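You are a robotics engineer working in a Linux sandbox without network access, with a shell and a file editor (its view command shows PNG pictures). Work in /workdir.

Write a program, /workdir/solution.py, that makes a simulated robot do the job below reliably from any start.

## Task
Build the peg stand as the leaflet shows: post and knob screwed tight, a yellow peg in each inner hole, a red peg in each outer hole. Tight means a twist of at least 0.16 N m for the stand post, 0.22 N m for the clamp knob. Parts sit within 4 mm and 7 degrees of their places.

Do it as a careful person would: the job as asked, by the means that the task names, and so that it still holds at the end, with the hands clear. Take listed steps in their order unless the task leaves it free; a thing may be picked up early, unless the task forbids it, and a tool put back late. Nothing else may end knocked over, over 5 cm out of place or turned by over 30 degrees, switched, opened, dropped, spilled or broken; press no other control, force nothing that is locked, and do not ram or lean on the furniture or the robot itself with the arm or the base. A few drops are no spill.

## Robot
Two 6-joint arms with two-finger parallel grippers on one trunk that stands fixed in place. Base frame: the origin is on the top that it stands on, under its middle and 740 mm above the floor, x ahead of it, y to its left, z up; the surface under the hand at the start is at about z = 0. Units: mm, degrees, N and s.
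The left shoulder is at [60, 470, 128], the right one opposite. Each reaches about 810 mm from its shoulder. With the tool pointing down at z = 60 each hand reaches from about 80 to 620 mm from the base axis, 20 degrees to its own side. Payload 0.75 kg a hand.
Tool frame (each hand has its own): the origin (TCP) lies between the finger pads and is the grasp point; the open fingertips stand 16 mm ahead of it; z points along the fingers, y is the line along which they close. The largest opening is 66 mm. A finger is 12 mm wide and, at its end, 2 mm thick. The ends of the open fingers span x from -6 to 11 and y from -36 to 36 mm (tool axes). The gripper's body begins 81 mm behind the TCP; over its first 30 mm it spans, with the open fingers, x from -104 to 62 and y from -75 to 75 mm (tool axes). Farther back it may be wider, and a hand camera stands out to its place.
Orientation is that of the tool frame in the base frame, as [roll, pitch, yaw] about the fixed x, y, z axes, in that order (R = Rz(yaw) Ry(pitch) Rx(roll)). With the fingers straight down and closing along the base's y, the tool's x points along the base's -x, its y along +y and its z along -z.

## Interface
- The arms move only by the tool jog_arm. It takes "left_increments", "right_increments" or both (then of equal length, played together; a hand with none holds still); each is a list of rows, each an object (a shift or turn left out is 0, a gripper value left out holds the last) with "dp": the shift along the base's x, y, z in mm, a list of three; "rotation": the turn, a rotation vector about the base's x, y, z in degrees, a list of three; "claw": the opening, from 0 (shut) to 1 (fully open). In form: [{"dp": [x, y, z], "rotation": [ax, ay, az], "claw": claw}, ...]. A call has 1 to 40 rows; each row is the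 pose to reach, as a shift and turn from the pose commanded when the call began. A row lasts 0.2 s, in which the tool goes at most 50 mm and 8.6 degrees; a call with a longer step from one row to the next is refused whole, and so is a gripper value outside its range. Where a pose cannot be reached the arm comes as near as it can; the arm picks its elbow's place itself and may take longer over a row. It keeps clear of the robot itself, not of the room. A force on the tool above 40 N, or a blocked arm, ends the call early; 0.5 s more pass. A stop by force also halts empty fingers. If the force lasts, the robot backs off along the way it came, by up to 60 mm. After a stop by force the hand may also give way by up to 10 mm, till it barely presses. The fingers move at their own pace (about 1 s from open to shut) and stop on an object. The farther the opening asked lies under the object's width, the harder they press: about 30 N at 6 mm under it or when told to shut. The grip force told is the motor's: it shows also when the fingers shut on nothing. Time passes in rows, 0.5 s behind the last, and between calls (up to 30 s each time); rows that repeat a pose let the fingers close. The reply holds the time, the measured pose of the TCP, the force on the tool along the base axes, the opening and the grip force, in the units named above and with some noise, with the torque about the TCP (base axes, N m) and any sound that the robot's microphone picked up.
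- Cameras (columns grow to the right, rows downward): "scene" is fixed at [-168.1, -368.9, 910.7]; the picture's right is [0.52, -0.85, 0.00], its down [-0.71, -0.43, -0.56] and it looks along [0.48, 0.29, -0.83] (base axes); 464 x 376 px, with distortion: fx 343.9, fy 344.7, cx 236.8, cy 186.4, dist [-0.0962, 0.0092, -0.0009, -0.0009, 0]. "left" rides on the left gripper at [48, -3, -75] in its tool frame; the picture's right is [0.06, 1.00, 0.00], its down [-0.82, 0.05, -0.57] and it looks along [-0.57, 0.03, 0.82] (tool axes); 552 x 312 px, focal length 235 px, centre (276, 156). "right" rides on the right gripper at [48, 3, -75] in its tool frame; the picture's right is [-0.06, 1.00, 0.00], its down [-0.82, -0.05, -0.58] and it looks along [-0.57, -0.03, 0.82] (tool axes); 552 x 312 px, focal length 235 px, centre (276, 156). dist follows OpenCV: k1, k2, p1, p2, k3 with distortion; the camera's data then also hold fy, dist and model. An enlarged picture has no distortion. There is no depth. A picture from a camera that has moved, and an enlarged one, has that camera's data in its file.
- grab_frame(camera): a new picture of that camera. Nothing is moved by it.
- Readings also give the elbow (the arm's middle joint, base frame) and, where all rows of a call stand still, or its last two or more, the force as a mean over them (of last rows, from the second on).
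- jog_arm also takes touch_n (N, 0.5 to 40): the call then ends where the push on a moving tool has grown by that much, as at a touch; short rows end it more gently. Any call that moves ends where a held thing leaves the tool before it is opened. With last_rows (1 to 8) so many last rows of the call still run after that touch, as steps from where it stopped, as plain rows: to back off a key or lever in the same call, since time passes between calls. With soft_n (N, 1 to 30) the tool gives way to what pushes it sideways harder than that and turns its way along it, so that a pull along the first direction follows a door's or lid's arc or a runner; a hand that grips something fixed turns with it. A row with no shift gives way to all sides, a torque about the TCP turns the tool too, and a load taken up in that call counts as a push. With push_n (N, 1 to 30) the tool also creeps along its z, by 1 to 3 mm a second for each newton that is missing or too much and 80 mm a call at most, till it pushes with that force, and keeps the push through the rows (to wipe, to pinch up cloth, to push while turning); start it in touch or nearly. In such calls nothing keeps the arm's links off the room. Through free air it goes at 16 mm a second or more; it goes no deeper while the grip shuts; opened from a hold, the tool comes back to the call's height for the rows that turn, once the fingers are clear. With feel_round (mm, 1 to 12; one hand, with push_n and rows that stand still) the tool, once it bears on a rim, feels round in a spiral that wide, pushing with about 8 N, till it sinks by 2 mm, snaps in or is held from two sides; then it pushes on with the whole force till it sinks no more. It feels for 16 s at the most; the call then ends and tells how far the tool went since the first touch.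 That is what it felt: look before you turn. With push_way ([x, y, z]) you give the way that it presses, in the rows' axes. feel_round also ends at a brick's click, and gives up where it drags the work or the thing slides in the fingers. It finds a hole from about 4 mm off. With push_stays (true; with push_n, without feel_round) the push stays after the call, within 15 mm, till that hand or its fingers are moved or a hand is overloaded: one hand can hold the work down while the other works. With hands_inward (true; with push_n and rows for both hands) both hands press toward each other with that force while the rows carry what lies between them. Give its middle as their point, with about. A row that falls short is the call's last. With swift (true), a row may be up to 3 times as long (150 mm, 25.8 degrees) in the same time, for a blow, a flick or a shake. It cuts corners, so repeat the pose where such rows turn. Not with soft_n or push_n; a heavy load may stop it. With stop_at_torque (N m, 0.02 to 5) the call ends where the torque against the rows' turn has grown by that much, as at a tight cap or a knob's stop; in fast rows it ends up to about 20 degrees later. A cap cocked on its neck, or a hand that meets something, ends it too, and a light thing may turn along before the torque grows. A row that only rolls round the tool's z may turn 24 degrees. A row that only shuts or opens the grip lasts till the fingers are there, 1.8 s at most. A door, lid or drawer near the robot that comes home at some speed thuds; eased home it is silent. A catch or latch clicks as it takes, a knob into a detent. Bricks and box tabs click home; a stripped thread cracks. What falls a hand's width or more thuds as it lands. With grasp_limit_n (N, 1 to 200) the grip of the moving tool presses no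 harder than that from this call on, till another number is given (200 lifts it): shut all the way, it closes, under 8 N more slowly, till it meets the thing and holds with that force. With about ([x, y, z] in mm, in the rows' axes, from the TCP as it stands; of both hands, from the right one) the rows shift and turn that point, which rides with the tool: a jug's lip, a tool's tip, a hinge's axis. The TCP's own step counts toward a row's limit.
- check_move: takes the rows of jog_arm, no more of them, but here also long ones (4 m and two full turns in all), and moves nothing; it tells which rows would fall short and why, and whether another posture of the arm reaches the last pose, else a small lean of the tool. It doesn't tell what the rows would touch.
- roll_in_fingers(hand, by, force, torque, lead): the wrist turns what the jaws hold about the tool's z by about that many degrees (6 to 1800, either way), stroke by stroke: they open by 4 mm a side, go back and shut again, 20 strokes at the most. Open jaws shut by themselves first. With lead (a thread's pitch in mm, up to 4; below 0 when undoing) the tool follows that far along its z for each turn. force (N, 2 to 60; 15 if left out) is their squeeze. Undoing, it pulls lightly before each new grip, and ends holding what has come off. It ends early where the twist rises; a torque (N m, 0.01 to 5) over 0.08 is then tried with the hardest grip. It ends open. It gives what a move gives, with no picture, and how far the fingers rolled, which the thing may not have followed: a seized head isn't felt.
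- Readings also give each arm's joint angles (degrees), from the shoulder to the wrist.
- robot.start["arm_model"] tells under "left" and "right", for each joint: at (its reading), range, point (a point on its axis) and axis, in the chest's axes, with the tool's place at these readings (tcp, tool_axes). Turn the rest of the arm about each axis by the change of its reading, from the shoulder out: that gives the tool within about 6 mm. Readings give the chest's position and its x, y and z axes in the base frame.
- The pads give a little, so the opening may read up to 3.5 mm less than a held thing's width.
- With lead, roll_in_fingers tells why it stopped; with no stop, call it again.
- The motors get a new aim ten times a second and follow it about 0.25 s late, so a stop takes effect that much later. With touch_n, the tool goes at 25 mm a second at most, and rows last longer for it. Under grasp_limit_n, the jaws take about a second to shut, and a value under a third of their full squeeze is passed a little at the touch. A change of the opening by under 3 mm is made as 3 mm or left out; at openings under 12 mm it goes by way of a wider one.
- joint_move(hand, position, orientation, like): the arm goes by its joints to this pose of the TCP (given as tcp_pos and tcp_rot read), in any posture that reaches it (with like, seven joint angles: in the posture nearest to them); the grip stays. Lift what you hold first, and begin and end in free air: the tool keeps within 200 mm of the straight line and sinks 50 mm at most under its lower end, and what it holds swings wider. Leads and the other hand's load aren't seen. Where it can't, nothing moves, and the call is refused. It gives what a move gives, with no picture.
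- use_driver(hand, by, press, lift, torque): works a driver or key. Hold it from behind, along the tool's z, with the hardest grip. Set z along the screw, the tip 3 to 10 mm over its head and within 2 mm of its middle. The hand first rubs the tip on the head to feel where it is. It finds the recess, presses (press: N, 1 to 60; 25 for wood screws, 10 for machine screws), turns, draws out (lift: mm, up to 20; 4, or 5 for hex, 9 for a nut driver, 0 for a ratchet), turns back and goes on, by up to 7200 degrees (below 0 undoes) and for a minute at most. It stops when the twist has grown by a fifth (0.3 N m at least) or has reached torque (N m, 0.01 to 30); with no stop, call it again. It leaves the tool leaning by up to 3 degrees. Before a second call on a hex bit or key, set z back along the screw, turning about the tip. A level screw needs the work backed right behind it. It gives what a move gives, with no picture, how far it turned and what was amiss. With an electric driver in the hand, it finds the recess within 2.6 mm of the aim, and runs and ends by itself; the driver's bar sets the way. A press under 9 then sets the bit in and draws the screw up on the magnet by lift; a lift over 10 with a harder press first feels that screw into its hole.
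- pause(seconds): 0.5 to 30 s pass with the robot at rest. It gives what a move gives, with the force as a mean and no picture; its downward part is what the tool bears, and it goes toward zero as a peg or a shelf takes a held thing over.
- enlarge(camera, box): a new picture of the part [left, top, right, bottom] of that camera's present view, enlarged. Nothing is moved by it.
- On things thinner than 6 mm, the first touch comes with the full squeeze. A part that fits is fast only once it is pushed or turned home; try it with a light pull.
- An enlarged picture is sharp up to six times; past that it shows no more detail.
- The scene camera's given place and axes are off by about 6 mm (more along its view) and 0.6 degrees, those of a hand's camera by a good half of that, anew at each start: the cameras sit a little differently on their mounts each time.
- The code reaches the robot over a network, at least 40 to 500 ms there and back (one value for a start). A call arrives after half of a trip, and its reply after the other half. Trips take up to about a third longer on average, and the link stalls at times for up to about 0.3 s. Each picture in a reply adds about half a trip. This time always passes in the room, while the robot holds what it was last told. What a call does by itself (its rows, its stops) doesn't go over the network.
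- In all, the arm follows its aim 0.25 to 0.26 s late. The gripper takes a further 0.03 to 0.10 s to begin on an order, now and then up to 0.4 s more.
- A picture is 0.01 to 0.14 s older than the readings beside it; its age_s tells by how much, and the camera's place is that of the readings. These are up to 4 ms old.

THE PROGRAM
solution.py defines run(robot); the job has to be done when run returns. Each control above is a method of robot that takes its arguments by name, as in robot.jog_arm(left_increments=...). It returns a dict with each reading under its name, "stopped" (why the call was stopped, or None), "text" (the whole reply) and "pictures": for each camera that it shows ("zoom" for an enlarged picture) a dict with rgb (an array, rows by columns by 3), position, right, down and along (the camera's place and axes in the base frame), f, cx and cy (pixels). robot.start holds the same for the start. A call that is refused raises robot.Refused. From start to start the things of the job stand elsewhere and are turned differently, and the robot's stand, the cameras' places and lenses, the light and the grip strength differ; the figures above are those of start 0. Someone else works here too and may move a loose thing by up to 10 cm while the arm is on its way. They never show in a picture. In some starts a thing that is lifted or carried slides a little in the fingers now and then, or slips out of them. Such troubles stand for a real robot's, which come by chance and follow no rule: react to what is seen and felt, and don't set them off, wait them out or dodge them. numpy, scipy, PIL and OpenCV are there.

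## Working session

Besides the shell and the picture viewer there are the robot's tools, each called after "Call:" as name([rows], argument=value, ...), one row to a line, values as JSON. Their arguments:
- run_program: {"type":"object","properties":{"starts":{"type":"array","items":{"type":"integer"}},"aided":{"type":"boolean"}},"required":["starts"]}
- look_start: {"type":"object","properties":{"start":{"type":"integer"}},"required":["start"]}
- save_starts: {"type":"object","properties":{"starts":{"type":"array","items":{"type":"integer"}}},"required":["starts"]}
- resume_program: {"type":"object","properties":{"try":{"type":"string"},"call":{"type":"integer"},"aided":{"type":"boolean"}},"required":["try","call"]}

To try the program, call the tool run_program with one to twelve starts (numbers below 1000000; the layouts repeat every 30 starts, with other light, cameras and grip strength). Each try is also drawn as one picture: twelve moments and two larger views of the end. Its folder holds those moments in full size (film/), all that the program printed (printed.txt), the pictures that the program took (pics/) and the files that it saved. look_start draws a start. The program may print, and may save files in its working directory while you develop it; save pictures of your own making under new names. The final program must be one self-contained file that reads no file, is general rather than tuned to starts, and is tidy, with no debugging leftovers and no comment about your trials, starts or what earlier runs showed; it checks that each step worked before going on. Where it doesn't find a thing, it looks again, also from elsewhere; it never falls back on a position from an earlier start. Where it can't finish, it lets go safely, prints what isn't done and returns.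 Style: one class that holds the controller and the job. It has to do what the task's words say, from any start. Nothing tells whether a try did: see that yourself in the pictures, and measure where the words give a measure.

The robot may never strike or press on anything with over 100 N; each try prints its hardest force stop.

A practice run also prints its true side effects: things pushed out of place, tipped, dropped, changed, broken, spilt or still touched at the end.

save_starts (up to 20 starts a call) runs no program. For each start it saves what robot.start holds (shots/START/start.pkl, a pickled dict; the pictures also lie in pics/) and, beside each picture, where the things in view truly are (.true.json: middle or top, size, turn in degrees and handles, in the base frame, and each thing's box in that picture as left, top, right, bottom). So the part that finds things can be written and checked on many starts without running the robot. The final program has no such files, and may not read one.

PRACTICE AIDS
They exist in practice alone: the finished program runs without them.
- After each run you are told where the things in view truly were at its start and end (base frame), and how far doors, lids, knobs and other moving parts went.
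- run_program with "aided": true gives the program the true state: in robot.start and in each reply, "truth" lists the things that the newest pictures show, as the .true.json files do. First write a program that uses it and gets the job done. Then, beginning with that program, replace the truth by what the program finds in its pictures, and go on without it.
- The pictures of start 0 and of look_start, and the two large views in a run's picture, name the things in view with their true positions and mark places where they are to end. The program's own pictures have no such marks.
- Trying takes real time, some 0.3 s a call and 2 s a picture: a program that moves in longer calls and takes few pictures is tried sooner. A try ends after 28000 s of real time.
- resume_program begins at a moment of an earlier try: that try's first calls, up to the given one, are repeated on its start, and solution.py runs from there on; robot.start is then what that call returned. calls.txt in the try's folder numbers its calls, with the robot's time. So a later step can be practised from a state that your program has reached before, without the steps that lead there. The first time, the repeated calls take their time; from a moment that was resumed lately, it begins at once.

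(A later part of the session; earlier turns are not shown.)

```bash
cd /workdir && cat src/e_world.py src/f_grasp.py
```

```text
# ---------------------------------------------------------------- the estimate of where everything is
# A tree of frames (hands, cameras, parts) with one covariance over all their errors.

def reserve(world, sd):
    at = slice(len(world.cov), len(world.cov) + len(sd))
    world.cov = np.pad(world.cov, (0, len(sd)))
    world.cov[at, at] = np.diag(np.square(sd))
    return at


def put(world, name, parent, T, sd, model=None):
    """Starts the estimate of a frame afresh at T in its parent's frame; sd is in its own axes."""
    node = world.nodes.get(name)
    if node is None:
        node = world.nodes[name] = Record(at=reserve(world, sd), model=model, hand=None)
    node.parent, node.T = parent, T
    world.cov[node.at], world.cov[:, node.at] = 0, 0
    world.cov[node.at, node.at] = np.diag(np.square(sd))
    return node


def locate(world, name, delta=None, known=None):
    """A frame's pose with the errors delta, and how a change of these moves it (as a twist in the base frame)."""
    size = len(world.cov)
    if name is None:
        return np.eye(4), np.zeros((6, size))
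    if known is not None and name in known:
        return known[name]
    node = world.nodes[name]
    own = np.zeros(node.at.stop - node.at.start) if delta is None else delta[node.at]
    if node.hand:
        G = np.zeros((6, size))
        T, G[:, node.at] = true_tool(node, node.errors + own)
    else:
        above, G = locate(world, node.parent, delta, known)
        T, G = above @ node.T @ nudge(own), G.copy()
        G[:, node.at] += adjoint(T)
    if known is not None:
        known[name] = T, G
    return T, G


def where(world, name, within=None):
    T = locate(world, name)[0]
    return T if within is None else inverse(locate(world, within)[0]) @ T


def fade(world, arm, travel):
    """Forgets that part of an arm's error which changes as its joints travel."""
    at, kept = slice(arm.at.stop - 6, arm.at.stop), math.exp(-travel / (50 * DEG))
    arm.errors[-6:] *= kept
    world.cov[at] *= kept
    world.cov[:, at] *= kept
    world.cov[at, at] += np.diag(ARM_ERRORS[-6:] ** 2) * (1 - kept ** 2)


def loosen(world, name, sd, frame=None):
    """Admits that a frame may have moved by sd: in the given frame, else about its middle in the base's axes."""
    node, T = world.nodes[name], where(world, name)
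    A = adjoint(inverse(T) @ (pose(carry(T, node.model.middle)) if frame is None else frame))
    world.cov[node.at, node.at] += (A * np.square(sd)) @ A.T


def hand_over(world, name, parent):
    """Lets a frame ride on another parent from now on, keeping what is known of it."""
    node = world.nodes[name]
    (T, G), (above, G_above) = locate(world, name), locate(world, parent)
    change = np.eye(len(world.cov))
    change[node.at] = adjoint(inverse(T)) @ (G - G_above)
    world.cov = change @ world.cov @ change.T
    node.parent, node.T = parent, inverse(above) @ T


def doubt(world, name, within, point=(0, 0, 0)):
    """The covariance of a frame's point and turn against another frame, in the base's axes."""
    T, G = locate(world, name)
    J = adjoint(pose(-carry(T, point))) @ (G - locate(world, within)[1])
    return J @ world.cov @ J.T


def absorb(world, delta, cov):
    world.cov = (cov + cov.T) / 2
    for node in world.nodes.values():
        if node.hand:
            node.errors = node.errors + delta[node.at]
        else:
            node.T = node.T @ nudge(delta[node.at])


def correct(world, rows, misses, sd):
    """One linear measurement: rows @ errors = misses, within sd."""
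    gain = world.cov @ rows.T @ np.linalg.inv(rows @ world.cov @ rows.T + np.diag(np.square(sd)))
    absorb(world, gain @ misses, world.cov - gain @ rows @ world.cov)


def relative(world, sight, delta, known):
    """A sighted part's pose in the camera's frame, and how the errors move it there."""
    (C, G_camera), (T, G) = (locate(world, n, delta, known) for n in (sight.view.camera, sight.name))
    return inverse(C) @ T, adjoint(inverse(C)) @ (G - G_camera)


def find_edges(world, sight, delta, known):
    T, J = relative(world, sight, delta, known)
    to_camera = inverse(known[sight.view.camera][0])
    middle, near = carry(T, sight.model.middle), []
    for owner, model, place in sight.view.screens:
        if owner != sight.name or model is not sight.model:
            S = to_camera @ locate(world, owner, delta, known)[0] @ place
            centre = carry(S, model.middle)
            foot = middle * np.clip(centre @ middle / (middle @ middle), 0, 1)
            if norm(centre - foot) < model.radius + sight.model.radius * norm(foot) / norm(middle):
                near.append((model.planes, S))
    sight.edges = visible_edges(sight.view, sight.model, T, near)
    return T, J


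def pixel_rows(view, seen):
    """How the pixel of a point moves with a twist in the camera's frame."""
    push = np.c_[np.eye(2), -seen[:2] / seen[2]] * view.f / seen[2]
    return np.c_[push, push @ cross_matrix(-seen)]


def pixel_doubt(sight, T, J, cov):
    rows = pixel_rows(sight.view, carry(T, sight.edges.points.mean(0))) @ J
    return rows, rows @ cov @ rows.T


def sighting(view, name, model):
    return Record(view=view, name=name, model=model, quality=0.0, edges=None)


def rough_fit(world, sights):
    """Slides each part into its place in the picture, the least doubtful first."""
    delta, cov, waiting = np.zeros(len(world.cov)), world.cov, []
    known = {}
    for sight in sights:
        T, J = find_edges(world, sight, delta, known)
        if sight.edges is not None:
            sight.doubt = math.sqrt(np.trace(pixel_doubt(sight, T, J, cov)[1]))
            waiting.append((sight.doubt / (np.ptp(sight.edges.pixels, axis=0).min() + 5) / sight.edges.share, sight))
    waiting = [sight for _, sight in sorted(waiting, key=lambda pair: pair[0])]
    for sight in waiting:
        if sight.doubt < 2.5:
            continue
        T, J = find_edges(world, sight, delta, {})
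        if sight.edges is None:
            continue
        rows, flat = pixel_doubt(sight, T, J, cov)
        if np.trace(flat) > 2.5 ** 2:
            normals = sight.edges.normals
            noise = 2.0 ** 2 * np.linalg.inv(normals.T @ normals / len(normals) + 1e-3 * np.eye(2))
            gain = cov @ rows.T @ np.linalg.inv(flat + noise)
            delta, cov = delta + gain @ best_slide(sight.view, [sight.edges], flat), cov - gain @ rows @ cov
    return delta, waiting


def fit(world, sights, least=0.55):
    """Fits the parts' edges in the pictures. Gives the errors, their covariance and how surprising they are."""
    delta, sights = rough_fit(world, sights)
    size = len(world.cov)
    information, pull = np.zeros((size, size)), np.zeros(size)
    for reach, blurs, floor in ((9, (4.5, 3.2, 2.3), 0), (6, (2.2, 1.7, 1.3), 0), (4, (1.2, 1.0), 0.8 * least),
                                (3, (0.9, 0.9), least)):
        known = {}
        for sight in sights:
            find_edges(world, sight, delta, known)
            sight.quality = 0.0
        sights = [s for s in sights if s.edges is not None]
        for sight in sights:
            trace_edges(sight.view, sight.edges, reach)
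        for blur in blurs:
            information, pull, known = np.zeros((size, size)), np.zeros(size), {}
            for sight in sights:
                T, J = relative(world, sight, delta, known)
                H, g, sight.quality = edge_equations(sight.view, sight.edges, T, blur)
                if sight.quality >= floor:
                    information += J.T @ H @ J
                    pull += J.T @ g
            pull = np.linalg.solve(np.eye(size) + information @ world.cov, pull + information @ delta)
            delta = world.cov @ pull
    return delta, np.linalg.solve(np.eye(size) + world.cov @ information, world.cov), float(delta @ pull)


# ---------------------------------------------------------------- grasps and seats

ROUND = spin(Z, np.arange(0, 360, 15) * DEG)
ALIKE = {**dict.fromkeys(SHAPES, ROUND), "hub": np.array(QUARTERS), "arm": np.eye(4)[None]}  # turns that change nothing
# Where the pads may close: the point between them, the line along which they close, the width there, and a cost
# for putting the part in when it is held there.
PEG_HOLDS = [((0, 0, 67), Y, 25, 0)]
HOLDS = {"post": [((0, 0, z), Y, 22, abs(z - 105) / 60) for z in (75, 105, 135)],
         "hub": [((0, 0, 13), Y, 58, 0), ((-21, 0, 13), Y, 17, 0.8)],
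         "knob": [((0, 0, 14), Y, 31.8, 0), ((0, 0, 2), Y, 48.4, 3)],
         "arm": [((21, 0, -6), Y, 14.8, 0), ((45, 0, -6), Y, 27, 0.8), ((89, 0, -6), Y, 27, 2.5),
                 ((43, 0, -6), Z, 11.3, 1), ((89, 0, -6), Z, 11.3, 2.5)],
         "red": PEG_HOLDS, "yellow": PEG_HOLDS}
GOOD_ENOUGH, TOO_DEAR = 5.5, 14.0  # costs of a move: up to which it is made with one grasp, and at all
BACK, RISE = 55.0, 60.0  # how far the hand stands off before it grasps, and how far it lifts


def seat(on, places, depth, play, pivot, rest=0.0, gap=0.0, tip=(0, 0, 0), aim=0.6):
    """How a part fits on another. Its tip, aimed that closely, sinks by depth; it is let go from a gap and rests
    that much above its place until it is screwed down; and it has some play about a pivot."""
    return Record(on=on, places=places, depth=depth, play=spread(*play), pivot=np.array(pivot, float), rest=rest,
                  gap=gap, tip=np.array(tip, float), aim=aim)


SEATS = {"post": seat("foot", [pose(26.3 * Z)], 8.7, (0.3, (0.8, 0.8, 0)), 5 * Z, rest=5.0),
         "hub": seat("post", [pose(200 * Z)], 46.0, ((0.8, 0.8, 0.3), (0.7, 0.7, 4)), 0 * Z, gap=4.0),
         "arm": seat("hub", [Q @ pose([12.15, 0, 34]) for Q in QUARTERS], 18.0, ((0.4, 0.4, 0.8), (1.2, 2.5, 1.2)),
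                     (6.5, 0, -20), tip=(6.5, 0, -29.6), aim=0.45),
         "knob": seat("post", [pose(234 * Z)], 4.3, (0.7, (2, 2, 0)), 0 * Z, rest=7.7),
         **{colour: seat("arm", [pose([x, 0, -50.6])], 50.3, (0.6, (3, 3, 0)), 50 * Z, gap=3.0, aim=0.9)
            for colour, x in (("yellow", 63), ("red", 115))}}
# What is screwed: the twist it needs (N m), the height of the TCP on it, its width there, its pitch, the most strokes.
SCREWS = {"post": Record(twist=0.16, height=208.0, width=32.0, pitch=1.25, strokes=9),
          "knob": Record(twist=0.22, height=23.0, width=31.8, pitch=1.0, strokes=15)}


@functools.lru_cache(maxsize=None)
def grasps(kind):
    """The tool's poses in a part's frame at which the hand holds it and touches it nowhere else."""
    found, points = [], SHAPES[kind].skin
    for (centre, across, width, lever), side, depth in itertools.product(HOLDS[kind], (1, -1), (7, 11, 13.5)):
        hand = gripper(width + 3.6)
        for angle in np.arange(-170 if kind in ("arm", "hub") and centre[0] else 0, 181, 10) * DEG:
            way = hinge(across, -angle) @ np.cross(across, X)
            T = pose(centre - depth * way, np.c_[np.cross(side * across, way), side * across, way])
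            inside = carry(inverse(T), points)
            if clearance(hand.ends.planes, inside).min() > 1.3 and clearance(hand.bulk.planes, inside).min() > 5:
                found.append(Record(T=T, width=width, opening=float(np.clip(width + 16, 36, 66)), lever=lever,
                                    cost=((depth - 7) / 5) ** 2, tilt=abs(angle), askew=np.eye(4)))
    return found


@functools.lru_cache(maxsize=None)
def loose_grasps(kind):
    """The grasps, and more with the hand leaning sideways, so that the part turns as the fingers close."""
    leans = [spin(X, angle * DEG, 7 * Z) for angle in (-14, 14)]
    return grasps(kind) + [Record(**{**vars(hold), "T": hold.T @ S, "askew": S, "cost": hold.cost + 4})
                           for hold in grasps(kind) for S in leans]


@functools.lru_cache(maxsize=None)
def lying(kind):
    """The poses over the mat's middle in which a part can be put down."""
    model, found = SHAPES[kind], []
    for R, level, period in RESTS[kind] + [(LYING, 0, 360)] * (kind == "hub"):
        if level < 50 and not (kind == "arm" and 0.3 < abs(R[2, 1]) < 0.9):
            T = lay_down(model, pose(R=R) @ pose(-model.middle), [])
            found += list(spin(Z, np.arange(0, period, 30) * DEG) @ T)
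    return np.array(found)


def cheapest_hold(own, steps, limit=TOO_DEAR):
    """The cost and first stance of the best hold, each with its own cost, for all of the steps (see stances)."""
    bound, found = own + sum(step.bound for step in steps), None
    for (k,) in cheapest(bound, 200):
        if bound[k] > limit - 0.3:
            break
        if all(step.best(k) for step in steps) and own[k] + sum(step.best(k).cost for step in steps) < limit:
            limit, found = own[k] + sum(step.best(k).cost for step in steps), steps[0].best(k)
    return limit, found
```

```bash
cd /workdir && cat src/g_job.py
```

```text
# ---------------------------------------------------------------- the controller and the job

class Trouble(Exception):
    """A step did not work."""


PARTS = {**{kind: kind for kind in ("foot", "post", "hub", "knob")},
         **{f"{kind} {i}": kind for kind in ("yellow", "red", "arm") for i in (1, 2, 3, 4)}}
SPOTS = {"left": [(-100, 70), (90, 60), (80, 280), (-130, 270)], "right": [(-70, -260), (110, -210), (110, -40), (-110, -60)]}
SEARCH = [(x, y) for x in (-290, -130, 60) for y in (-520, -330, -160, 0, 160, 330, 520) if x > -200 or 100 < abs(y) < 300]
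SHELF = np.array([(x, y, 0.0) for x in range(-285, 286, 30) for y in range(-525, 346, 30)])
MEETING_POINTS = [(330, -90, 230), (450, 0, 200), (330, 0, 430), (300, 90, 230)]
CANOPY, HOVER, LEAST_ROOM, FITS, STROKE = 255.0, 22.0, 7.0, 0.55, 300 * DEG
HUB_TURN, MOST_FAILURES = 0 * DEG, 25
SIDES = [("left", 438), ("right", 480)]  # how near to which shoulder the stand should be: for screwing, for the pegs


class PegStand:
    def __init__(self, robot):
        self.robot = robot
        self.world = Record(nodes={}, cov=np.zeros((0, 0)))
        self.parts, self.seated, self.tight, self.lost, self.arms = {}, {}, set(), {}, {}
        self.mat, self.floor = None, 0.0
        self.random = np.random.default_rng(0)
        for hand in HANDS:
            self.arms[hand] = self.world.nodes[hand] = Record(
                hand=hand, at=reserve(self.world, ARM_ERRORS), errors=np.zeros(len(ARM_ERRORS)), model=None,
                q=np.zeros(6), lag=np.zeros(6), touching=False, held=None, oriented=False)
            put(self.world, hand + " fingers", hand, np.eye(4), spread((1.0, 0.2, 0.5), 0.05))
        self.read(robot.start)
        self.lenses = {camera: make_view(picture) for camera, picture in robot.start["pictures"].items()}
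        put(self.world, "scene camera", None, self.lenses["scene"].told, spread((6, 6, 14), 0.6))
        for hand, arm in self.arms.items():
            arm.mount = inverse(arm.told) @ self.lenses[hand].told
            put(self.world, hand + " camera", hand, arm.mount, spread((2.5, 2.5, 5.0), 0.35))

    # ------------------------------------------------------------ readings and motion

    def read(self, reply):
        for hand, arm in self.arms.items():
            arm.told = pose(reply[hand + "_tcp_pos"],
                            Rotation.from_euler("xyz", reply[hand + "_tcp_rot"], degrees=True).as_matrix())
            q = sharpen(hand, np.delete(reply[hand + "_joint angles"], 2) * DEG * MIRROR[hand], arm.told)
            moved, arm.q = q - arm.q, q
            arm.lag, arm.drag = arm.lag - moved, friction(hand, q)
            if not arm.touching:
                arm.lag = np.where(np.abs(moved) > 0.3 * DEG, np.sign(moved) * arm.drag, arm.lag.clip(-arm.drag, arm.drag))
            arm.effects, arm.residue = joint_effects(hand, q), inverse(chain(hand, q)[0]) @ arm.told
            arm.opening = reply[hand + "_gripper_width"]
            arm.force, arm.torque = np.array(reply[hand + "_force"]), np.array(reply[hand + "_wrist_torque"])
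            arm.model = gripper(round(arm.opening * 2) / 2)
            fade(self.world, arm, np.maximum(np.abs(moved) - 0.05 * DEG, 0) @ [1, 1, 1, 1, 1, 0.02])
        return reply

    def at(self, name, within=None):
        return where(self.world, name, within)

    def lead(self, hand, path, push=None, **options):
        """Leads the joints through postures, one in each row, with their friction and sag allowed for.

        With push, a force, the tool is expected to touch something and ends pressing on it with that force."""
        arm = self.arms[hand]
        path, start, rows = [arm.q, *path], joint_command(hand, arm.q, arm.lag), []
        pressing = np.zeros(6) if push is None else strain(hand, path[-1], push)
        stored = arm.lag - arm.lag.clip(-arm.drag, arm.drag)
        for i in range(1, len(path)):
            ahead = path[min(i + 2, len(path) - 1)] - path[max(0, min(i - 1, len(path) - 5))]
            share = min(1.0, i / min(4, len(path) - 1))
            lag = friction(hand, path[i]) * np.clip(ahead / (0.06 * DEG), -1, 1) + stored + share * (pressing - stored)
            T = joint_command(hand, path[i], lag)
            rows.append({"dp": (T[:3, 3] - start[:3, 3]).tolist(),
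                         "rotation": (turn_vector(T @ inverse(start)) / DEG).tolist()})
        arm.lag, arm.touching = lag + path[-1] - arm.q, push is not None
        reply = self.read(self.robot.jog_arm(**{hand + "_increments": rows}, **options))
        if reply["stopped"]:
            arm.lag, arm.touching = GIVE * gravity_moments(*chain(hand, arm.q)), True
        return reply

    def press(self, hand, force):
        """Presses on what the tool touches with this force."""
        return self.lead(hand, [self.arms[hand].q] * 5, push=np.asarray(force, float))

    def roll(self, hand, angle, step=8 * DEG, **options):
        """Turns the last joint alone."""
        count = 1 + int(abs(angle) / step)
        return self.lead(hand, list(self.arms[hand].q + np.outer(np.arange(1, count + 1) / count, np.eye(6)[5] * angle)), **options)

    def follow(self, hand, poses, **options):
        """Leads the tool through true poses, one in each row."""
        path = [self.arms[hand].q]
        for T in poses:
            q, miss = edge_toward(self.arms[hand], T, path[-1])
            if miss > 6:
                raise Trouble(f"the {hand} hand cannot follow its path")
            path.append(q)
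        return self.lead(hand, path[1:], **options)

    def glide(self, hand, goal, pace=20.0, **options):
        """Moves the tool along a straight line, by at most pace (mm) in a row."""
        start = self.at(hand)
        distance, angle = gap_between(start, goal)
        count = min(40, 1 + int(max(distance / pace, angle / (5 * DEG))))
        return self.follow(hand, [between(start, goal, (i + 1) / count) for i in range(count)], **options)

    def settle(self, hand, goal, within=1.0, tries=4):
        """Corrects the tool's pose until it is within a distance of the goal."""
        for _ in range(tries):
            distance, angle = gap_between(self.at(hand), goal)
            if distance < within and angle < 0.5 * within * DEG:
                break
            self.glide(hand, goal)

    def set_jaws(self, hand, opening, force=200):
        rows = [{"claw": float(np.clip(opening / 66, 0, 1))}]
        return self.read(self.robot.jog_arm(**{hand + "_increments": rows}, grasp_limit_n=force))

    def swing(self, hand, goal):
        """Moves the joints straight to a posture."""
        start = self.arms[hand].q
        if min(start[4] * np.sign(goal[4]), abs(goal[4])) > 10 * DEG:
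            tools = [chain(hand, q)[0] for q in np.linspace(start, goal, 11)]
            steps = np.array([gap_between(a, b) for a, b in zip(tools, tools[1:])]) / [36, 6 * DEG]
            count = 3 + int(10 * steps.max())
            shares = np.cumsum(np.minimum(np.minimum(np.arange(count) + 1, count - np.arange(count)), 3))
            path = start + np.outer(shares / shares[-1], goal - start)
            for rows in np.array_split(path, 1 + count // 26):
                if self.lead(hand, list(rows))["stopped"]:
                    break
            return
        count = 1 + int(sweep(goal - start) / 300)
        for q in np.linspace(start, goal, count + 1)[1:]:
            T = joint_command(hand, q, friction(hand, q) * np.sign(goal - start))
            reply = self.robot.joint_move(
                hand=hand, position=T[:3, 3].tolist(), like=np.insert(q * MIRROR[hand] / DEG, 2, 0).tolist(),
                orientation=Rotation.from_matrix(T[:3, :3]).as_euler("xyz", degrees=True).tolist())
            if self.read(reply)["stopped"]:
                break

    # ------------------------------------------------------------ keeping clear

    def obstacles(self, hand, ignore=()):
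        """Points on all that this hand and its load must not touch, but for some parts or the other hand."""
        other, points = self.arms[other_hand(hand)], [TRUNK.skin, carry(self.mat, FURNITURE)]
        if other.hand not in ignore:
            points += [carry(link_poses(other.hand, other.q)[1], FOREARM_BODY.skin),
                       carry(self.at(other.hand), gripper_skin(2 * round(other.opening / 2)))]
        points += [carry(self.at(name), part.model.skin) for name, part in self.parts.items()
                   if name not in ignore and part.parent != hand]
        return cloud(np.vstack(points))

    def load(self, hand):
        """The held part's model and its pose in the tool's frame, or None."""
        held = self.arms[hand].held
        return held and (self.parts[held].model, self.at(held, hand))

    def gap(self, model, T, obstacles, limit):
        """The clearance, up to a limit, of a body from the table, the mat and the obstacles."""
        corners = carry(inverse(self.mat) @ T, model.corners)
        return gap_to(model.planes, T, obstacles, min(limit, (corners[:, 2] - ground(corners).clip(self.floor)).min()))

    def room(self, hand, q, obstacles, opening=None, load=None, nimble=0.0):
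        """The least clearance, up to what travel needs, of a hand, its forearm and its load in a posture.

        The fingers' ends may come nearer to things by nimble."""
        arm = self.arms[hand]
        T, forearm = true_tool(arm, arm.errors, q)[0], link_poses(hand, q)[1]
        model = gripper(2 * round((arm.opening if opening is None else opening) / 2))
        ends = np.abs(carry(inverse(self.mat), [forearm[:3, 3], carry(T, -105 * Z), T[:3, 3]]))
        ends[0, 0] = 0
        least = min(TRAVEL_ROOM, (TABLE_SIZE - ends[:, :2] - [[ELBOW_RADIUS], [110], [40]]).min())
        least = self.gap(model.ends, T, obstacles, least - nimble) + nimble
        least = self.gap(FOREARM_BODY, forearm, obstacles, self.gap(model.bulk, T, obstacles, least))
        return self.gap(load[0], T @ load[1], obstacles, least) if load else least

    def route(self, hand, goal, wanted, attempts):
        """Postures that lead to the goal posture with the wanted clearance, or None.

        Ways are grown from both ends until they meet; near the ends there may be as little room as at them."""
        arm, obstacles, load = self.arms[hand], self.obstacles(hand), self.load(hand)
        ends = [(q, self.room(hand, q, obstacles, load=load)) for q in (arm.q, goal)]

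        def free(q):
            needed = min([wanted] + [min(room - 1, 0.7 * room) + wanted * sweep(q - end) / 350 for end, room in ends])
            return self.room(hand, q, obstacles, load=load) >= needed

        def clear(a, b):
            line = np.linspace(a, b, 2 + int(sweep(b - a) / (8 + wanted / 2)))[1:]
            return all(map(free, line[np.argsort((np.arange(len(line)) * 0.382 + 0.5) % 1)]))

        def step_aside(q, length):
            T = true_tool(arm, arm.errors, q)[0]
            ways = [Z, unit((SHOULDER[hand] - T[:3, 3]) * [1, 1, 0]), -T[:3, 2], unit(self.random.normal(size=3))]
            moved = nearest(arm, shifted(T, length * unit(self.random.random(4) ** 2 @ ways)), q)
            if moved is None or sweep(moved - q) > 4 * length or self.random.random() < 0.3:
                moved = q + length * unit(self.random.normal([0, -0.7, 0, 0, 0, 0])) / LEVERS
            return np.clip(moved, *(JOINT_RANGE + [2 * DEG, -2 * DEG]).T)

        if clear(arm.q, goal):
            return [goal]
        trees = [[[arm.q]], [[goal]]]
        for attempt in range(attempts):
            side = attempt % 2
            own = trees[side][int(len(trees[side]) * self.random.random() ** 0.7) if attempt > 12 else 0]
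            q = step_aside(own[-1], self.random.uniform(30, 170))
            if not clear(own[-1], q):
                continue
            trees[side].append(own + [q])
            for branch in sorted(trees[1 - side], key=lambda branch: sweep(branch[-1] - q))[:2]:
                if clear(branch[-1], q):
                    way, stops = (own + [q] + branch[::-1])[::-1 if side else 1], []
                    while len(way) > 1:
                        way = way[next(i for i in range(len(way) - 1, 0, -1) if i == 1 or clear(way[0], way[i])):]
                        stops.append(way[0])
                    return stops
        return None

    def travel(self, hand, goal):
        """Takes the arm through free air to a posture."""
        for wanted, attempts in ((TRAVEL_ROOM, 400), (14, 600), (LEAST_ROOM + 1, 1500)):
            stops = self.route(hand, goal, wanted, attempts)
            if stops:
                break
        else:
            raise Trouble(f"no free way for the {hand} hand")
        for stop in stops:
            self.swing(hand, stop)
            if gap_between(self.arms[hand].told, chain(hand, stop)[0])[0] > 15:
                raise Trouble(f"the {hand} arm was held up on its way")

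    def park(self, hand):
        """Takes the hand to its own side, out of the other's way."""
        arm, obstacles = self.arms[hand], self.obstacles(hand)
        for x, aside, z in ((220, 30, 300), (190, -30, 340), (170, 30, 390)):
            T = pose(SHOULDER[hand] * [1, 1, 0] + [x, aside * np.sign(SHOULDER[hand][1]), z], pointing(0))
            if gap_between(self.at(hand), T)[0] < 30:
                return
            goal = nearest(arm, T, np.zeros(6))
            if goal is not None and self.room(hand, goal, obstacles, load=self.load(hand)) >= TRAVEL_ROOM:
                return self.travel(hand, goal)

    # ------------------------------------------------------------ looking

    def picture(self, camera, points=None, margin=12.0):
        """An enlarged picture that shows these points, or else the camera's whole view."""
        lens = self.lenses[camera]
        low, high = np.zeros(2), lens.size
        if points is not None:
            seen = carry(inverse(self.at(camera + " camera")), points)
            pixels, border = project(lens, seen), margin * lens.f / np.maximum(seen[:, 2:], 40)
            low, high = (pixels - border).min(0).clip(0, lens.size), (pixels + border).max(0).clip(0, lens.size)
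        size = (lens.size * np.clip(((high - low) / lens.size).max(), 1 / 5, 1)).round()
        corner = ((low + high - size) / 2).clip(0, lens.size - size).round()
        view = make_view(self.robot.enlarge(camera=camera, box=[int(v) for v in (*corner, *(corner + size))])["pictures"]["zoom"])
        view.camera, view.hand, view.robot = camera + " camera", camera if camera in HANDS else None, [(None, TRUNK, pose())]
        for hand, arm in self.arms.items():
            if hand == camera:
                arm.residue = inverse(chain(hand, arm.q)[0]) @ view.told @ inverse(arm.mount)
                view.robot.append((hand + " fingers", arm.model.fingers, pose()))
            else:
                view.robot.append((hand + " fingers", arm.model.body, pose()))
                view.robot += [(None, *link) for link in zip((UPPER_ARM_BODY, FOREARM_BODY), link_poses(hand, arm.q))]
        return view

    def orient(self, view, reach, degrees):
        """Brings a camera and the mat roughly into line."""
        (C, G_camera), (M, G_mat) = locate(self.world, view.camera), locate(self.world, "mat")
        found = find_mat(view, C, M, reach, np.arange(-degrees, degrees + 0.1) * DEG)
        ways = sight_lines(view, view.size * [[0.3, 0.15], [0.7, 0.15], [0.5, 0.55]]) @ C[:3, :3].T
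        points = C[:3, 3] + ways * (MAT_TOP - C[2, 3]) / ways[:, 2:]
        seen, expected = carry(inverse(C), points), carry(inverse(C) @ M @ inverse(found), points)
        rows = np.vstack([pixel_rows(view, p) for p in expected]) @ adjoint(inverse(C)) @ (G_mat - G_camera)
        correct(self.world, rows, (project(view, seen) - project(view, expected)).ravel(), np.repeat(6 * view.f / seen[:, 2], 2))

    def match(self, view, name=None, rivals=()):
        """Updates the estimate from a picture, and gives how well (0 to 1) each part in view fits.

        Rivals are other poses for one part; the one in which it fits best, with all it carries, is taken."""
        view.screens = (view.robot + [("mat", model, pose()) for model in (*RAILS, *RACKS, LEAFLET)]
                        + [(other, part.model, pose()) for other, part in self.parts.items()])

        def mark(T):
            self.parts[name].T = T
            sights = [sighting(view, other, self.parts[other].model) for other in self.family(name)]
            surprise = fit(self.world, sights, least=0.3)[2]
            trust = np.concatenate([np.zeros(10), *(s.edges.trust for s in sights if s.edges is not None)])
            return trust.mean() - surprise / 1000

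        if len(rivals):
            self.parts[name].T = max([self.parts[name].T, *rivals], key=mark)
        sights = [sighting(view, other, part.model) for other, part in self.parts.items()]
        sights += [sighting(view, "mat", model) for model in (MAT, *RAILS, *RACKS)]
        if view.hand:
            sights += [sighting(view, view.hand + " fingers", tip) for tip in self.arms[view.hand].model.tips]
        delta, cov, view.surprise = fit(self.world, sights)
        if view.surprise < 150:
            absorb(self.world, delta, cov)
        self.mat, view.pose = self.at("mat"), self.at(view.camera, "mat")
        view.robot = [(None, model, self.at(owner, "mat") @ place) for owner, model, place in view.robot]
        view.sights = [s for s in sights if s.edges is not None]
        return collections.defaultdict(float, {s.name: s.quality * (view.surprise < 150) for s in view.sights})

    def family(self, name):
        """A part and all that it carries."""
        return [name] + [child for other, part in self.parts.items() if part.parent == name for child in self.family(other)]

    def look(self, hand, name, rivals=()):
        return self.match(self.picture(hand, carry(self.at(name), self.parts[name].model.corners), 15), name, rivals)

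    def viewpoint(self, hand, points, distances, wish):
        """A free posture from which the camera sees the points; wish gives a cost for each direction of sight."""
        arm, obstacles, load, other = self.arms[hand], self.obstacles(hand), self.load(hand), self.arms[other_hand(hand)]
        eyes = np.mean(points, 0) - np.multiply.outer(distances, ATTITUDES @ CLEAR_SIGHT)
        q = reach(arm, pose(eyes - ATTITUDES @ arm.mount[:3, 3], ATTITUDES))
        cost = awkwardness(q) + sweep(np.nan_to_num(q) - arm.q) / 900 + wish(ATTITUDES @ CLEAR_SIGHT)[:, None]
        cost += 0.4 * np.arange(len(distances))[:, None, None]
        likely = cost.min(-1) < cost.min() + 8
        screens = [(other.model.body, self.at(other.hand)), (FOREARM_BODY, link_poses(other.hand, other.q)[1])]
        screens += [(self.parts[name].model, self.at(name)) for name in self.seated]
        for point in points:
            entry = np.array([ray_entry(model.planes, carry(inverse(T), point), carry(inverse(T), eyes[likely]))
                              for model, T in screens])
            cost[likely] += 8 / len(points) * ((entry > 0.08) & (entry < 1)).any(0)[:, None]
        cost[~likely] += 8
        for index in cheapest(cost, 400):
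            if self.room(hand, q[index], obstacles, load=load) >= TRAVEL_ROOM:
                return q[index]
        raise Trouble(f"no viewpoint for the {hand} hand")
```

```bash
cd /workdir && cat src/h_job.py src/i_plan.py
```

```text
    # ------------------------------------------------------------ finding the parts

    def look_down(self, hand, spot):
        """A picture of a spot on the table (in the mat's frame) from as steeply above as the hand can get."""
        point = carry(self.mat, [*spot, 20])
        self.travel(hand, self.viewpoint(hand, [point], (400, 440), lambda way: (np.arccos(-way[:, 2]) / (14 * DEG)) ** 2))
        if not self.arms[hand].oriented:
            wide = self.picture(hand)
            self.orient(wide, 90, 9)
            self.match(wide)
            self.arms[hand].oriented = True
        lens = self.lenses[hand]
        corners = sight_lines(lens, lens.size * [[0.2, 0], [0.8, 0.6]]) * 400
        view = self.picture(hand, carry(self.at(hand + " camera"), corners), 0)
        self.match(view)
        return view

    def overlook(self, *areas):
        """Pictures from the fixed camera of areas (x from, x to, y from, y to) in the mat's frame."""
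        views = [self.picture("scene", carry(self.mat, block(*area, 0, 40))) for area in areas]
        for view in views:
            self.match(view)
        return views

    def recognise(self, views, names=PARTS):
        """Seeks the missing parts in pictures: first those that fit well, then those that fit less well."""
        for view in views:
            colour_maps(view)
        for least in (0.66, 0.54):
            absent = set()
            for name in [name for name in names if name not in self.parts]:
                kind = PARTS[name]
                known = [(part.model, self.at(other, "mat")) for other, part in self.parts.items()]
                found = None if kind in absent else find_part(views, kind, known, least)
                if found is None:
                    absent.add(kind)
                    continue
                part = self.parts[name] = put(self.world, name, "mat", found.T, np.zeros(6), SHAPES[kind])
                self.world.cov[part.at, part.at] = 3 * found.cov
                loosen(self.world, name, spread(1.5, 0.7))

    def survey(self):
        """Finds the mat, and then the parts, with both hands above the height of a standing post."""
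        view = self.picture("scene")
        self.mat = find_mat(view, view.told, pose([380, 0, 0]), 200, np.arange(-30, 31) * DEG)
        put(self.world, "mat", None, self.mat, spread((20, 20, 0.3), (0.05, 0.05, 1.5)))
        for hand, arm in self.arms.items():
            raised = arm.q.copy()
            while chain(hand, raised)[0][2, 3] < CANOPY + 40 and raised[1] > JOINT_RANGE[1, 0]:
                raised[1] -= DEG
            self.swing(hand, raised)
        self.floor, views = CANOPY, []
        for hand in reversed(HANDS):
            self.park(other_hand(hand))
            views += [self.look_down(hand, spot) for spot in SPOTS[hand]]
            self.recognise(views, ["foot"])
        self.park("left")
        self.orient(self.picture("scene", carry(self.mat, MAT.corners), 30), 60, 2)
        self.recognise(views + self.overlook((-230, 200, -430, 10), (-230, 200, -10, 430)))
        try:
            for name in PARTS:
                if name not in self.parts:
                    self.seek(name, (-150, 170) if PARTS[name] == "arm" else (0, -150), views)
        finally:
            self.floor = 0.0

    def seek(self, name, near, views=()):
        """Looks for a part from more and more places, the nearest to a spot (in the mat's frame) first."""
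        views = list(views)
        for spot in [near, *sorted(SEARCH, key=lambda spot: norm(np.subtract(spot, near)))]:
            hand = min(HANDS, key=lambda h: norm(carry(self.mat, [*spot, 0]) - SHOULDER[h]))
            self.park(other_hand(hand))
            try:
                views.append(self.look_down(hand, spot))
            except Trouble:
                continue
            self.recognise(views[-6:])
            if name in self.parts:
                return
        raise Trouble(f"cannot find the {name}")

    # ------------------------------------------------------------ planning

    def stances(self, hand, name, frames, holds, rise, extra=0.0, least=LEAST_ROOM):
        """How well a hand holds a part that is at any of the frames, with room to rise and to back off.

        Gives a lower bound on the cost of each hold, and a function that gives a hold's best free stance or None."""
        tools = frames @ np.array([hold.T for hold in holds])[:, None]
        extremes = np.swapaxes(inverse(self.mat) @ tools @ HAND_EXTREMES.T, -1, -2)
        above = (extremes[..., 2] > ground(extremes)).all(-1)
        q = np.full((3, *above.shape, 2, 6), np.nan)
        q[:, above] = reach(self.arms[hand], np.array([tools[above], shifted(tools[above], rise * Z), tools[above] @ pose(-BACK * Z)]))
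        cost = awkwardness(q).mean(0) + np.nan_to_num(np.abs(q - q[0]).max((0, -1)) / (40 * DEG)) ** 4 + np.reshape(extra, (-1, 1))
        obstacles = functools.cache(lambda: self.obstacles(hand, (name, other_hand(hand))))

        @functools.cache
        def best(k):
            found = None
            for frame, wrist in cheapest(np.where(cost[k] < TOO_DEAR, cost[k], np.inf), 16 if len(holds) > 1 else 120):
                if found and cost[k, frame, wrist] > found.cost - 0.3:
                    break
                at, risen, backed = q[:, k, frame, wrist]
                room = TRAVEL_ROOM
                for posture in (at, backed, risen):
                    if room > least:
                        room = min(room, self.room(hand, posture, obstacles(), holds[k].opening, nimble=LEAST_ROOM - 1))
                total = cost[k, frame, wrist] + max(0, LEAST_ROOM + 3 - room) / 2
                if room > least and (not found or total < found.cost):
                    found = Record(cost=total, hand=hand, hold=holds[k], frame=frames[frame], risen=risen, backed=backed)
            return found

        return Record(bound=cost.min((1, 2)), best=best)

    def sockets(self, kind):
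        """The free places for a kind of part: the part that carries each, and its pose on that part."""
        taken = [(socket.on, socket.index) for name, socket in self.seated.items() if PARTS[name] == kind]
        return [Record(on=on, index=i, T=T) for on in ("foot", *self.seated) if PARTS[on] == SEATS[kind].on
                for i, T in enumerate(SEATS[kind].places) if (on, i) not in taken]

    def insertions(self, hand, name, socket, holds, least=LEAST_ROOM):
        kind, extra = PARTS[name], 0.0
        frames = self.at(socket.on) @ socket.T @ pose((SEATS[kind].rest + SEATS[kind].gap) * Z)
        frames = frames @ (ALIKE[kind] if kind == "arm" else ROUND)
        if kind == "hub":
            extra = (wrap(np.arctan2(frames[:, 1, 0], frames[:, 0, 0]) - HUB_TURN
                          - bearing(SHOULDER["left"] - frames[0, :3, 3]), 90 * DEG) / (15 * DEG)) ** 2
        return self.stances(hand, name, frames, holds, SEATS[kind].depth - SEATS[kind].gap + HOVER, extra, least)

    def pickups(self, hand, name, holds, least=LEAST_ROOM):
        corners = carry(self.at(name, "mat"), self.parts[name].model.corners)
        frame = shifted(self.at(name), max(0, (ground(corners) - corners[:, 2]).max()) * Z)
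        return self.stances(hand, name, frame @ ALIKE[PARTS[name]], holds, RISE, least=least)

    def next_pick(self, kind):
        """Shares the loose parts of a kind out among the free places, and plans the hardest of these moves.

        Gives the part, its place, and the stance for picking it up, or None where it needs a change of grip."""
        names, sockets = [name for name in PARTS if PARTS[name] == kind and name not in self.seated], self.sockets(kind)
        cost, stances = np.full((len(names), len(sockets)), 2 * TOO_DEAR), {}
        own = np.array([hold.cost + hold.lever for hold in grasps(kind)])
        for hand in HANDS:
            insertions = [self.insertions(hand, names[0], socket, grasps(kind)) for socket in sockets]
            for i, name in enumerate(names):
                pickups = self.pickups(hand, name, grasps(kind))
                for j, insertion in enumerate(insertions):
                    total, stance = cheapest_hold(own, [pickups, insertion], min(GOOD_ENOUGH, cost[i, j]))
                    if stance:
                        cost[i, j], stances[i, j] = total, stance
        i, j = max(zip(*linear_sum_assignment(cost)), key=lambda pair: cost[pair])
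        return names[i], sockets[j], stances.get((i, j))

    def any_pick(self, name):
        """A stance for picking a part up that is to change its place or its grip."""
        holds = loose_grasps(PARTS[name])
        own = np.array([hold.cost - hold.lever / 2 + hold.tilt + 1.5 for hold in holds])
        for least in (LEAST_ROOM, 4, 1):
            stance = min((cheapest_hold(own, [self.pickups(hand, name, holds, least)]) for hand in HANDS), key=lambda found: found[0])[1]
            if stance:
                return stance
        raise Trouble(f"cannot get hold of the {name}")

    def held(self, hand):
        """The present hold of a hand, as the only one of a list."""
        return [Record(**{**vars(self.arms[hand].hold), "T": self.at(hand, self.arms[hand].held)})]

    def setdowns(self, hand):
        """Stances, the best first, in which a hand can put its part down, clear of other things and of the foot's way."""
        name = self.arms[hand].held
        model, alike = self.parts[name].model, ALIKE[PARTS[name]]
        stops = [self.at("foot", "mat")[:3, 3], *(self.site(*side) for side in SIDES["knob" in self.tight:])]
        track = np.vstack([np.linspace(a, b, 10) for a, b in zip(stops, stops[1:])])
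        points = np.vstack([carry(inverse(self.mat), self.obstacles(hand, (other_hand(hand),)).points),
                            *(ring(r, 0, r // 2, spot) for spot in track for r in (30, 60, 90))])
        frames = (pose(SHELF + np.outer(ground(SHELF) - MAT_TOP, Z))[:, None] @ lying(PARTS[name])).reshape(-1, 4, 4)
        outlines = np.einsum("nij,kj->nki", frames[:, :2, :3], model.skin[::1 + len(model.skin) // 80]) + frames[:, None, :2, 3]
        gaps = cKDTree(points[:, :2]).query(outlines, distance_upper_bound=35)[0].min(1).clip(0, 35)
        beyond = (np.abs(outlines) - MAT_SIZE).max(2)
        free = (gaps > 14) & ((beyond.max(1) < 0) | (beyond.min(1) > 30))
        frames, crowding = self.mat @ frames[free], (35 - gaps[free]) / 10 + 4 * (beyond.min(1) > 0)[free]
        past = distance_to_way(carry(self.mat, stops[1]), SHOULDER[hand], frames[:, :3, 3])
        crowding += 4 * (1 - past / 230).clip(0)
        cost = awkwardness(reach(self.arms[hand], frames[:, None] @ alike[::2] @ self.held(hand)[0].T)).min((1, 2))
        for (i,) in cheapest(cost + crowding + 2 * self.random.random(len(cost)), 400):
            stance = self.stances(hand, name, frames[i] @ alike, self.held(hand), RISE, crowding[i], LEAST_ROOM - 2).best(0)
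            if stance:
                yield stance

    def offers(self, hand):
        """Postures, the best first, in which a hand holds its part out to the other, with the part's pose."""
        arm, obstacles, load = self.arms[hand], self.obstacles(hand, (other_hand(hand),)), self.load(hand)
        tools = np.array([pose(np.tile(point, (len(ATTITUDES), 1)), ATTITUDES) for point in MEETING_POINTS])
        q = reach(arm, tools)
        cost = awkwardness(q) + 2 * self.random.random(q.shape[:-1])
        for index in cheapest(cost, 600):
            if self.room(hand, q[index], obstacles, load=load) >= TRAVEL_ROOM:
                yield Record(cost=awkwardness(q[index]), q=q[index], frame=tools[index[:2]] @ load[1])

    def change_of_grip(self, giver):
        """Plans how a held part gets into a grasp that can put it in, by way of the mat or of the other hand.

        Gives where the giver takes it and the stance in which it is taken again."""
        name = self.arms[giver].held
        kind, options = PARTS[name], []
        setdowns = list(itertools.islice(self.setdowns(giver), 40))
        for hand in HANDS:
            insertions = [self.insertions(hand, name, socket, grasps(kind)) for socket in self.sockets(kind)]
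            worth = []
            for k, hold in enumerate(grasps(kind)):
                fitting = [insertion.best(k).cost for insertion in insertions if insertion.bound[k] < 3 and insertion.best(k)]
                worth.append(hold.cost + (hold.lever + min(fitting) if fitting else 6 + hold.tilt))
            routes = [(setdowns, grasps(kind), np.array(worth), ALIKE[kind], RISE)]
            if hand != giver:
                giving = carry(self.at(giver, name), gripper_skin(self.arms[giver].hold.opening))
                holds = [(Record(**{**vars(grasps(kind)[k]), "T": S @ grasps(kind)[k].T}), worth[k])
                         for k in np.argsort(worth)[:150] for S in ALIKE[kind][::1 + len(ALIKE[kind]) // 8]]
                holds = list(itertools.islice(((hold, cost) for hold, cost in holds if clearance(
                    gripper(hold.opening).body.planes, carry(inverse(hold.T), giving)).min() > 10), 60))
                routes.append((list(itertools.islice(self.offers(giver), 150)), [hold for hold, _ in holds],
                               np.array([cost + 1 for _, cost in holds]), ALIKE[kind][:1], 0.0))
            for stops, holds, own, alike, rise in routes:
                if stops and holds:
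                    frames = (np.array([stop.frame for stop in stops])[:, None] @ alike[::1 + len(alike) // 16]).reshape(-1, 4, 4)
                    each = len(frames) // len(stops)
                    cost, stance = cheapest_hold(own, [self.stances(hand, name, frames, holds, rise, np.repeat([s.cost for s in stops], each))])
                    if stance:
                        options.append((cost, stops[np.abs(frames - stance.frame).sum((1, 2)).argmin() // each], stance))
        if not options:
            raise Trouble(f"no way to change the grip on the {name}")
        return min(options, key=lambda option: option[0])[1:]
```

```bash
cd /workdir && cat src/j_hand.py
```

```text
    # ------------------------------------------------------------ handling the parts

    def lose(self, name):
        """Forgets where a part is, so that it is sought again."""
        self.lost[name] = carry(self.at(name, "mat"), self.parts[name].model.middle)[:2]
        for other in self.family(name):
            del self.parts[other]
            self.seated.pop(other, None)
            self.tight.discard(other)
        for arm in self.arms.values():
            arm.held = None if arm.held == name else arm.held
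        raise Trouble(f"the {name} is not where it was")

    def check_hold(self, hand):
        """Makes sure that the hand still has its part, and sees how that lies between the fingers."""
        arm = self.arms[hand]
        name = arm.held
        if arm.opening < 6:
            self.lose(name)
        loosen(self.world, name, spread((2.5, 0.2, 2.5), (1, 3, 1)), self.at(hand))
        if self.look(hand, name)[name] < FITS:
            loosen(self.world, name, spread((5, 0.5, 5), (3, 4, 3)), self.at(hand))
            self.look(hand, name, spin(Y, np.array([-24, -16, -8, 8, 16, 24]) * DEG, 8 * Z) @ self.parts[name].T)

    def pick(self, name, stance):
        """Takes a part from where it lies, or out of the other hand."""
        hand, hold, part = stance.hand, stance.hold, self.parts[name]
        arm, giver = self.arms[hand], part.parent if part.parent in HANDS else None
        if not giver:
            self.park(other_hand(hand))
        self.set_jaws(hand, hold.opening)
        self.travel(hand, stance.backed)
        grasp = inverse(self.at(name)) @ stance.frame @ hold.T if not giver else hold.T
        planned = self.at(name) @ grasp
        for back, sd in ((20, spread((5, 5, 1.5), (2, 2, 5))), (0, spread(1, 0.5))):
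            loosen(self.world, name, sd)
            turned = [part.T @ spin(X, math.pi, np.array([0, 0, -6]))] * (PARTS[name] == "arm" and back > 0 and not giver)
            if self.look(hand, name, turned)[name] < FITS and not giver:
                self.lose(name)
            distance, angle = gap_between(planned, self.at(name) @ grasp)
            if distance > 10 or angle > 10 * DEG:
                raise Trouble(f"the {name} lies otherwise than planned")
            self.glide(hand, self.at(name) @ grasp @ pose(-back * Z), pace=8 if back else 4)
        self.settle(hand, self.at(name) @ grasp, 1.6, 2)
        self.set_jaws(hand, 0)
        if not -4.5 < arm.opening - hold.width < 2.5:
            self.set_jaws(hand, hold.opening)
            loosen(self.world, name, spread(3, 3))
            raise Trouble(f"the {name} is not rightly between the fingers")
        if giver:
            self.let_go(giver, hand)
        put(self.world, name, hand, hold.askew @ inverse(grasp), np.zeros(6))
        arm.held, arm.hold = name, hold
        if giver:
            self.park(giver)
        else:
            self.glide(hand, shifted(self.at(hand), RISE * Z), pace=8)
        loosen(self.world, name, spread((1.5, 0.3, 1.5), 1.5), self.at(hand))
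        self.check_hold(hand)

    def let_go(self, hand, parent):
        """Leaves the held part on another frame and backs off."""
        arm = self.arms[hand]
        hand_over(self.world, arm.held, parent)
        arm.held = None
        self.set_jaws(hand, arm.hold.opening)
        self.glide(hand, self.at(hand) @ pose(-BACK * Z), pace=9)

    def put_down(self, stance):
        """Lays the held part on the mat."""
        hand, name = stance.hand, self.arms[stance.hand].held
        self.park(other_hand(hand))
        self.travel(hand, stance.risen)
        self.check_hold(hand)
        for height, pace in ((10, 10), (-0.5, 2.5)):
            self.glide(hand, shifted(stance.frame, height * Z) @ self.at(hand, name), pace, push=0 * Z)
        self.let_go(hand, "mat")
        put(self.world, name, "mat", inverse(self.mat) @ stance.frame, spread(2, 2))

    def regrip(self, giver):
        name = self.arms[giver].held
        stop, stance = self.change_of_grip(giver)
        if hasattr(stop, "q"):
            self.park(other_hand(giver))
            self.travel(giver, stop.q)
            self.check_hold(giver)
        else:
            self.put_down(stop)
        self.pick(name, stance)

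    def steady(self):
        """Starts the estimate of the stand afresh from the way in which its parts must sit."""
        loosen(self.world, "foot", spread((1.5, 1.5, 0.3), (0.2, 0.2, 0)))
        for name in self.seated:
            seat = SEATS[PARTS[name]]
            put(self.world, name, self.seated[name].on, self.place(name), np.zeros(6))
            loosen(self.world, name, seat.play, self.at(name) @ pose(seat.pivot))

    def place(self, name):
        """The pose on its carrier that a seated part should have, turned about its axis as it is."""
        kind, socket = PARTS[name], self.seated[name]
        if kind == "arm":
            return socket.T @ spin(Y, (0 if "knob" in self.tight else 3) * DEG, SEATS[kind].pivot)
        rest = 0 if name in self.tight else SEATS[kind].rest
        return socket.T @ pose(rest * Z, hinge(Z, bearing(self.parts[name].T[:3, 0])))

    def watch(self, hand, point, avoid=()):
        """Brings a hand to where it sees a point of the stand from the side, and not along ways to avoid."""
        def wish(ways):
            level = unit(ways * [1, 1, 0])
            return ((np.arcsin(-ways[:, 2]) - 20 * DEG) / (14 * DEG)) ** 2 + sum(3 * (level @ way) ** 4 for way in avoid)

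        self.set_jaws(hand, 66)
        self.travel(hand, self.viewpoint(hand, point + np.array([[0, 0, 2], [0, 0, 12], [0, 0, 24]]), (175, 220), wish))
        return unit((point - self.at(hand + " camera")[:3, 3]) * [1, 1, 0])

    def see_stand(self, hand, point):
        """Looks at the stand round a point; the hub may have turned, and the foot may have been moved."""
        fits = self.match(self.picture(hand, [point], 60))
        if "hub" in self.seated and fits["hub"] < FITS:
            self.steady()
            turns = self.parts["hub"].T @ spin(Z, np.array([-40, -30, -20, -10, 10, 20, 30, 40]) * DEG)
            fits = self.match(self.picture(hand, [point], 110), "hub", turns)
        return fits

    def insert(self, stance, socket):
        """Puts the held part in its place under the other hand's eye, lets go, and sees that it sits."""
        hand, helper, name = stance.hand, other_hand(stance.hand), self.arms[stance.hand].held
        seat, avoid = SEATS[PARTS[name]], []
        rest = inverse(self.at(socket.on)) @ shifted(stance.frame, -seat.gap * stance.frame[:3, 2])

        def tool(height):
            return self.at(socket.on) @ rest @ pose(height * Z) @ self.at(hand, name)

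        def offset():
            T = inverse(rest) @ self.at(name, socket.on)
            return carry(T, seat.tip) - seat.tip, norm(turn_vector(T))

        def mouth():
            return carry(self.at(socket.on) @ rest, seat.tip + seat.depth * Z)

        def measure(shift, turn_):
            loosen(self.world, name, spread((shift, 0.1, shift), (turn_ / 3, turn_, turn_ / 3)), self.at(hand))
            fits = self.see_stand(helper, mouth())
            if self.arms[hand].opening < 6:
                self.lose(name)
            return min(fits[name], fits[socket.on]) > FITS

        def aim(height):
            for _ in range(5):
                self.glide(hand, tool(height), pace=5)
                miss, angle = offset()
                if norm(miss[:2]) < seat.aim and angle < 1.5 * DEG and abs(miss[2] - height) < 2.5:
                    break

        def sink(height):
            for lower in (0, 2):
                self.glide(hand, tool(height - lower), pace=2.5 if offset()[0][2] - height < 20 else 5, push=0 * Z)
                self.steady()
                measure(1, 1.5)
                if offset()[0][2] < max(height, 0) + 2:
                    return True
            return False

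        self.park(helper)
        self.travel(hand, stance.risen)
        for _ in range(3):
            self.steady()
            self.check_hold(hand)
            avoid.append(self.watch(helper, mouth(), avoid))
            if measure(1, 1.5):
                aim(seat.depth + 7)
                measure(0.5, 0.7)
                aim(seat.depth + 4)
                stages = [seat.depth - 7] * (seat.depth > 10) + [seat.gap or -1.5]
                if all(map(sink, stages)):
                    break
            self.glide(hand, tool(seat.depth + 14), pace=5)
        else:
            raise Trouble(f"the {name} does not go in")
        self.let_go(hand, socket.on)
        self.seated[name] = socket
        self.check_seat(helper, name)

    def check_seat(self, hand, name):
        """Sees that a part sits in its place; else it counts as loose again."""
        seat, avoid = SEATS[PARTS[name]], []
        while True:
            self.steady()
            loosen(self.world, name, spread((1, 1, 4), (2, 2, 0)))
            point = carry(self.at(name), seat.pivot)
            if self.see_stand(hand, point)[name] > FITS:
                break
            if len(avoid) == 2:
                self.lose(name)
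            avoid.append(self.watch(hand, point, avoid))
        error = inverse(self.place(name)) @ self.parts[name].T
        if norm(carry(error, seat.pivot) - seat.pivot) > 3 or angle_between(error[:3, 2], Z) > 6.5 * DEG:
            del self.seated[name]
            self.tight.discard(name)
            raise Trouble(f"the {name} does not sit in its place")

    def fit_part(self, kind):
        """Brings one more part of a kind into its place."""
        hand, wanted = next((hand for hand in HANDS if self.arms[hand].held), None), None
        if not hand:
            name, wanted, stance = self.next_pick(kind)
            self.pick(name, stance or self.any_pick(name))
        for _ in range(5):
            hand = next(hand for hand in HANDS if self.arms[hand].held)
            options = [(self.insertions(hand, self.arms[hand].held, socket, self.held(hand), LEAST_ROOM - 2).best(0), socket)
                       for socket in self.sockets(kind)]
            options = [(stance.cost - 3 * (wanted is not None and (socket.on, socket.index) == (wanted.on, wanted.index)), stance, socket)
                       for stance, socket in options if stance and stance.cost < GOOD_ENOUGH + 2]
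            if options:
                return self.insert(*min(options, key=lambda option: option[0])[1:])
            self.regrip(hand)
        raise Trouble(f"no grasp puts the {kind} in its place")
```

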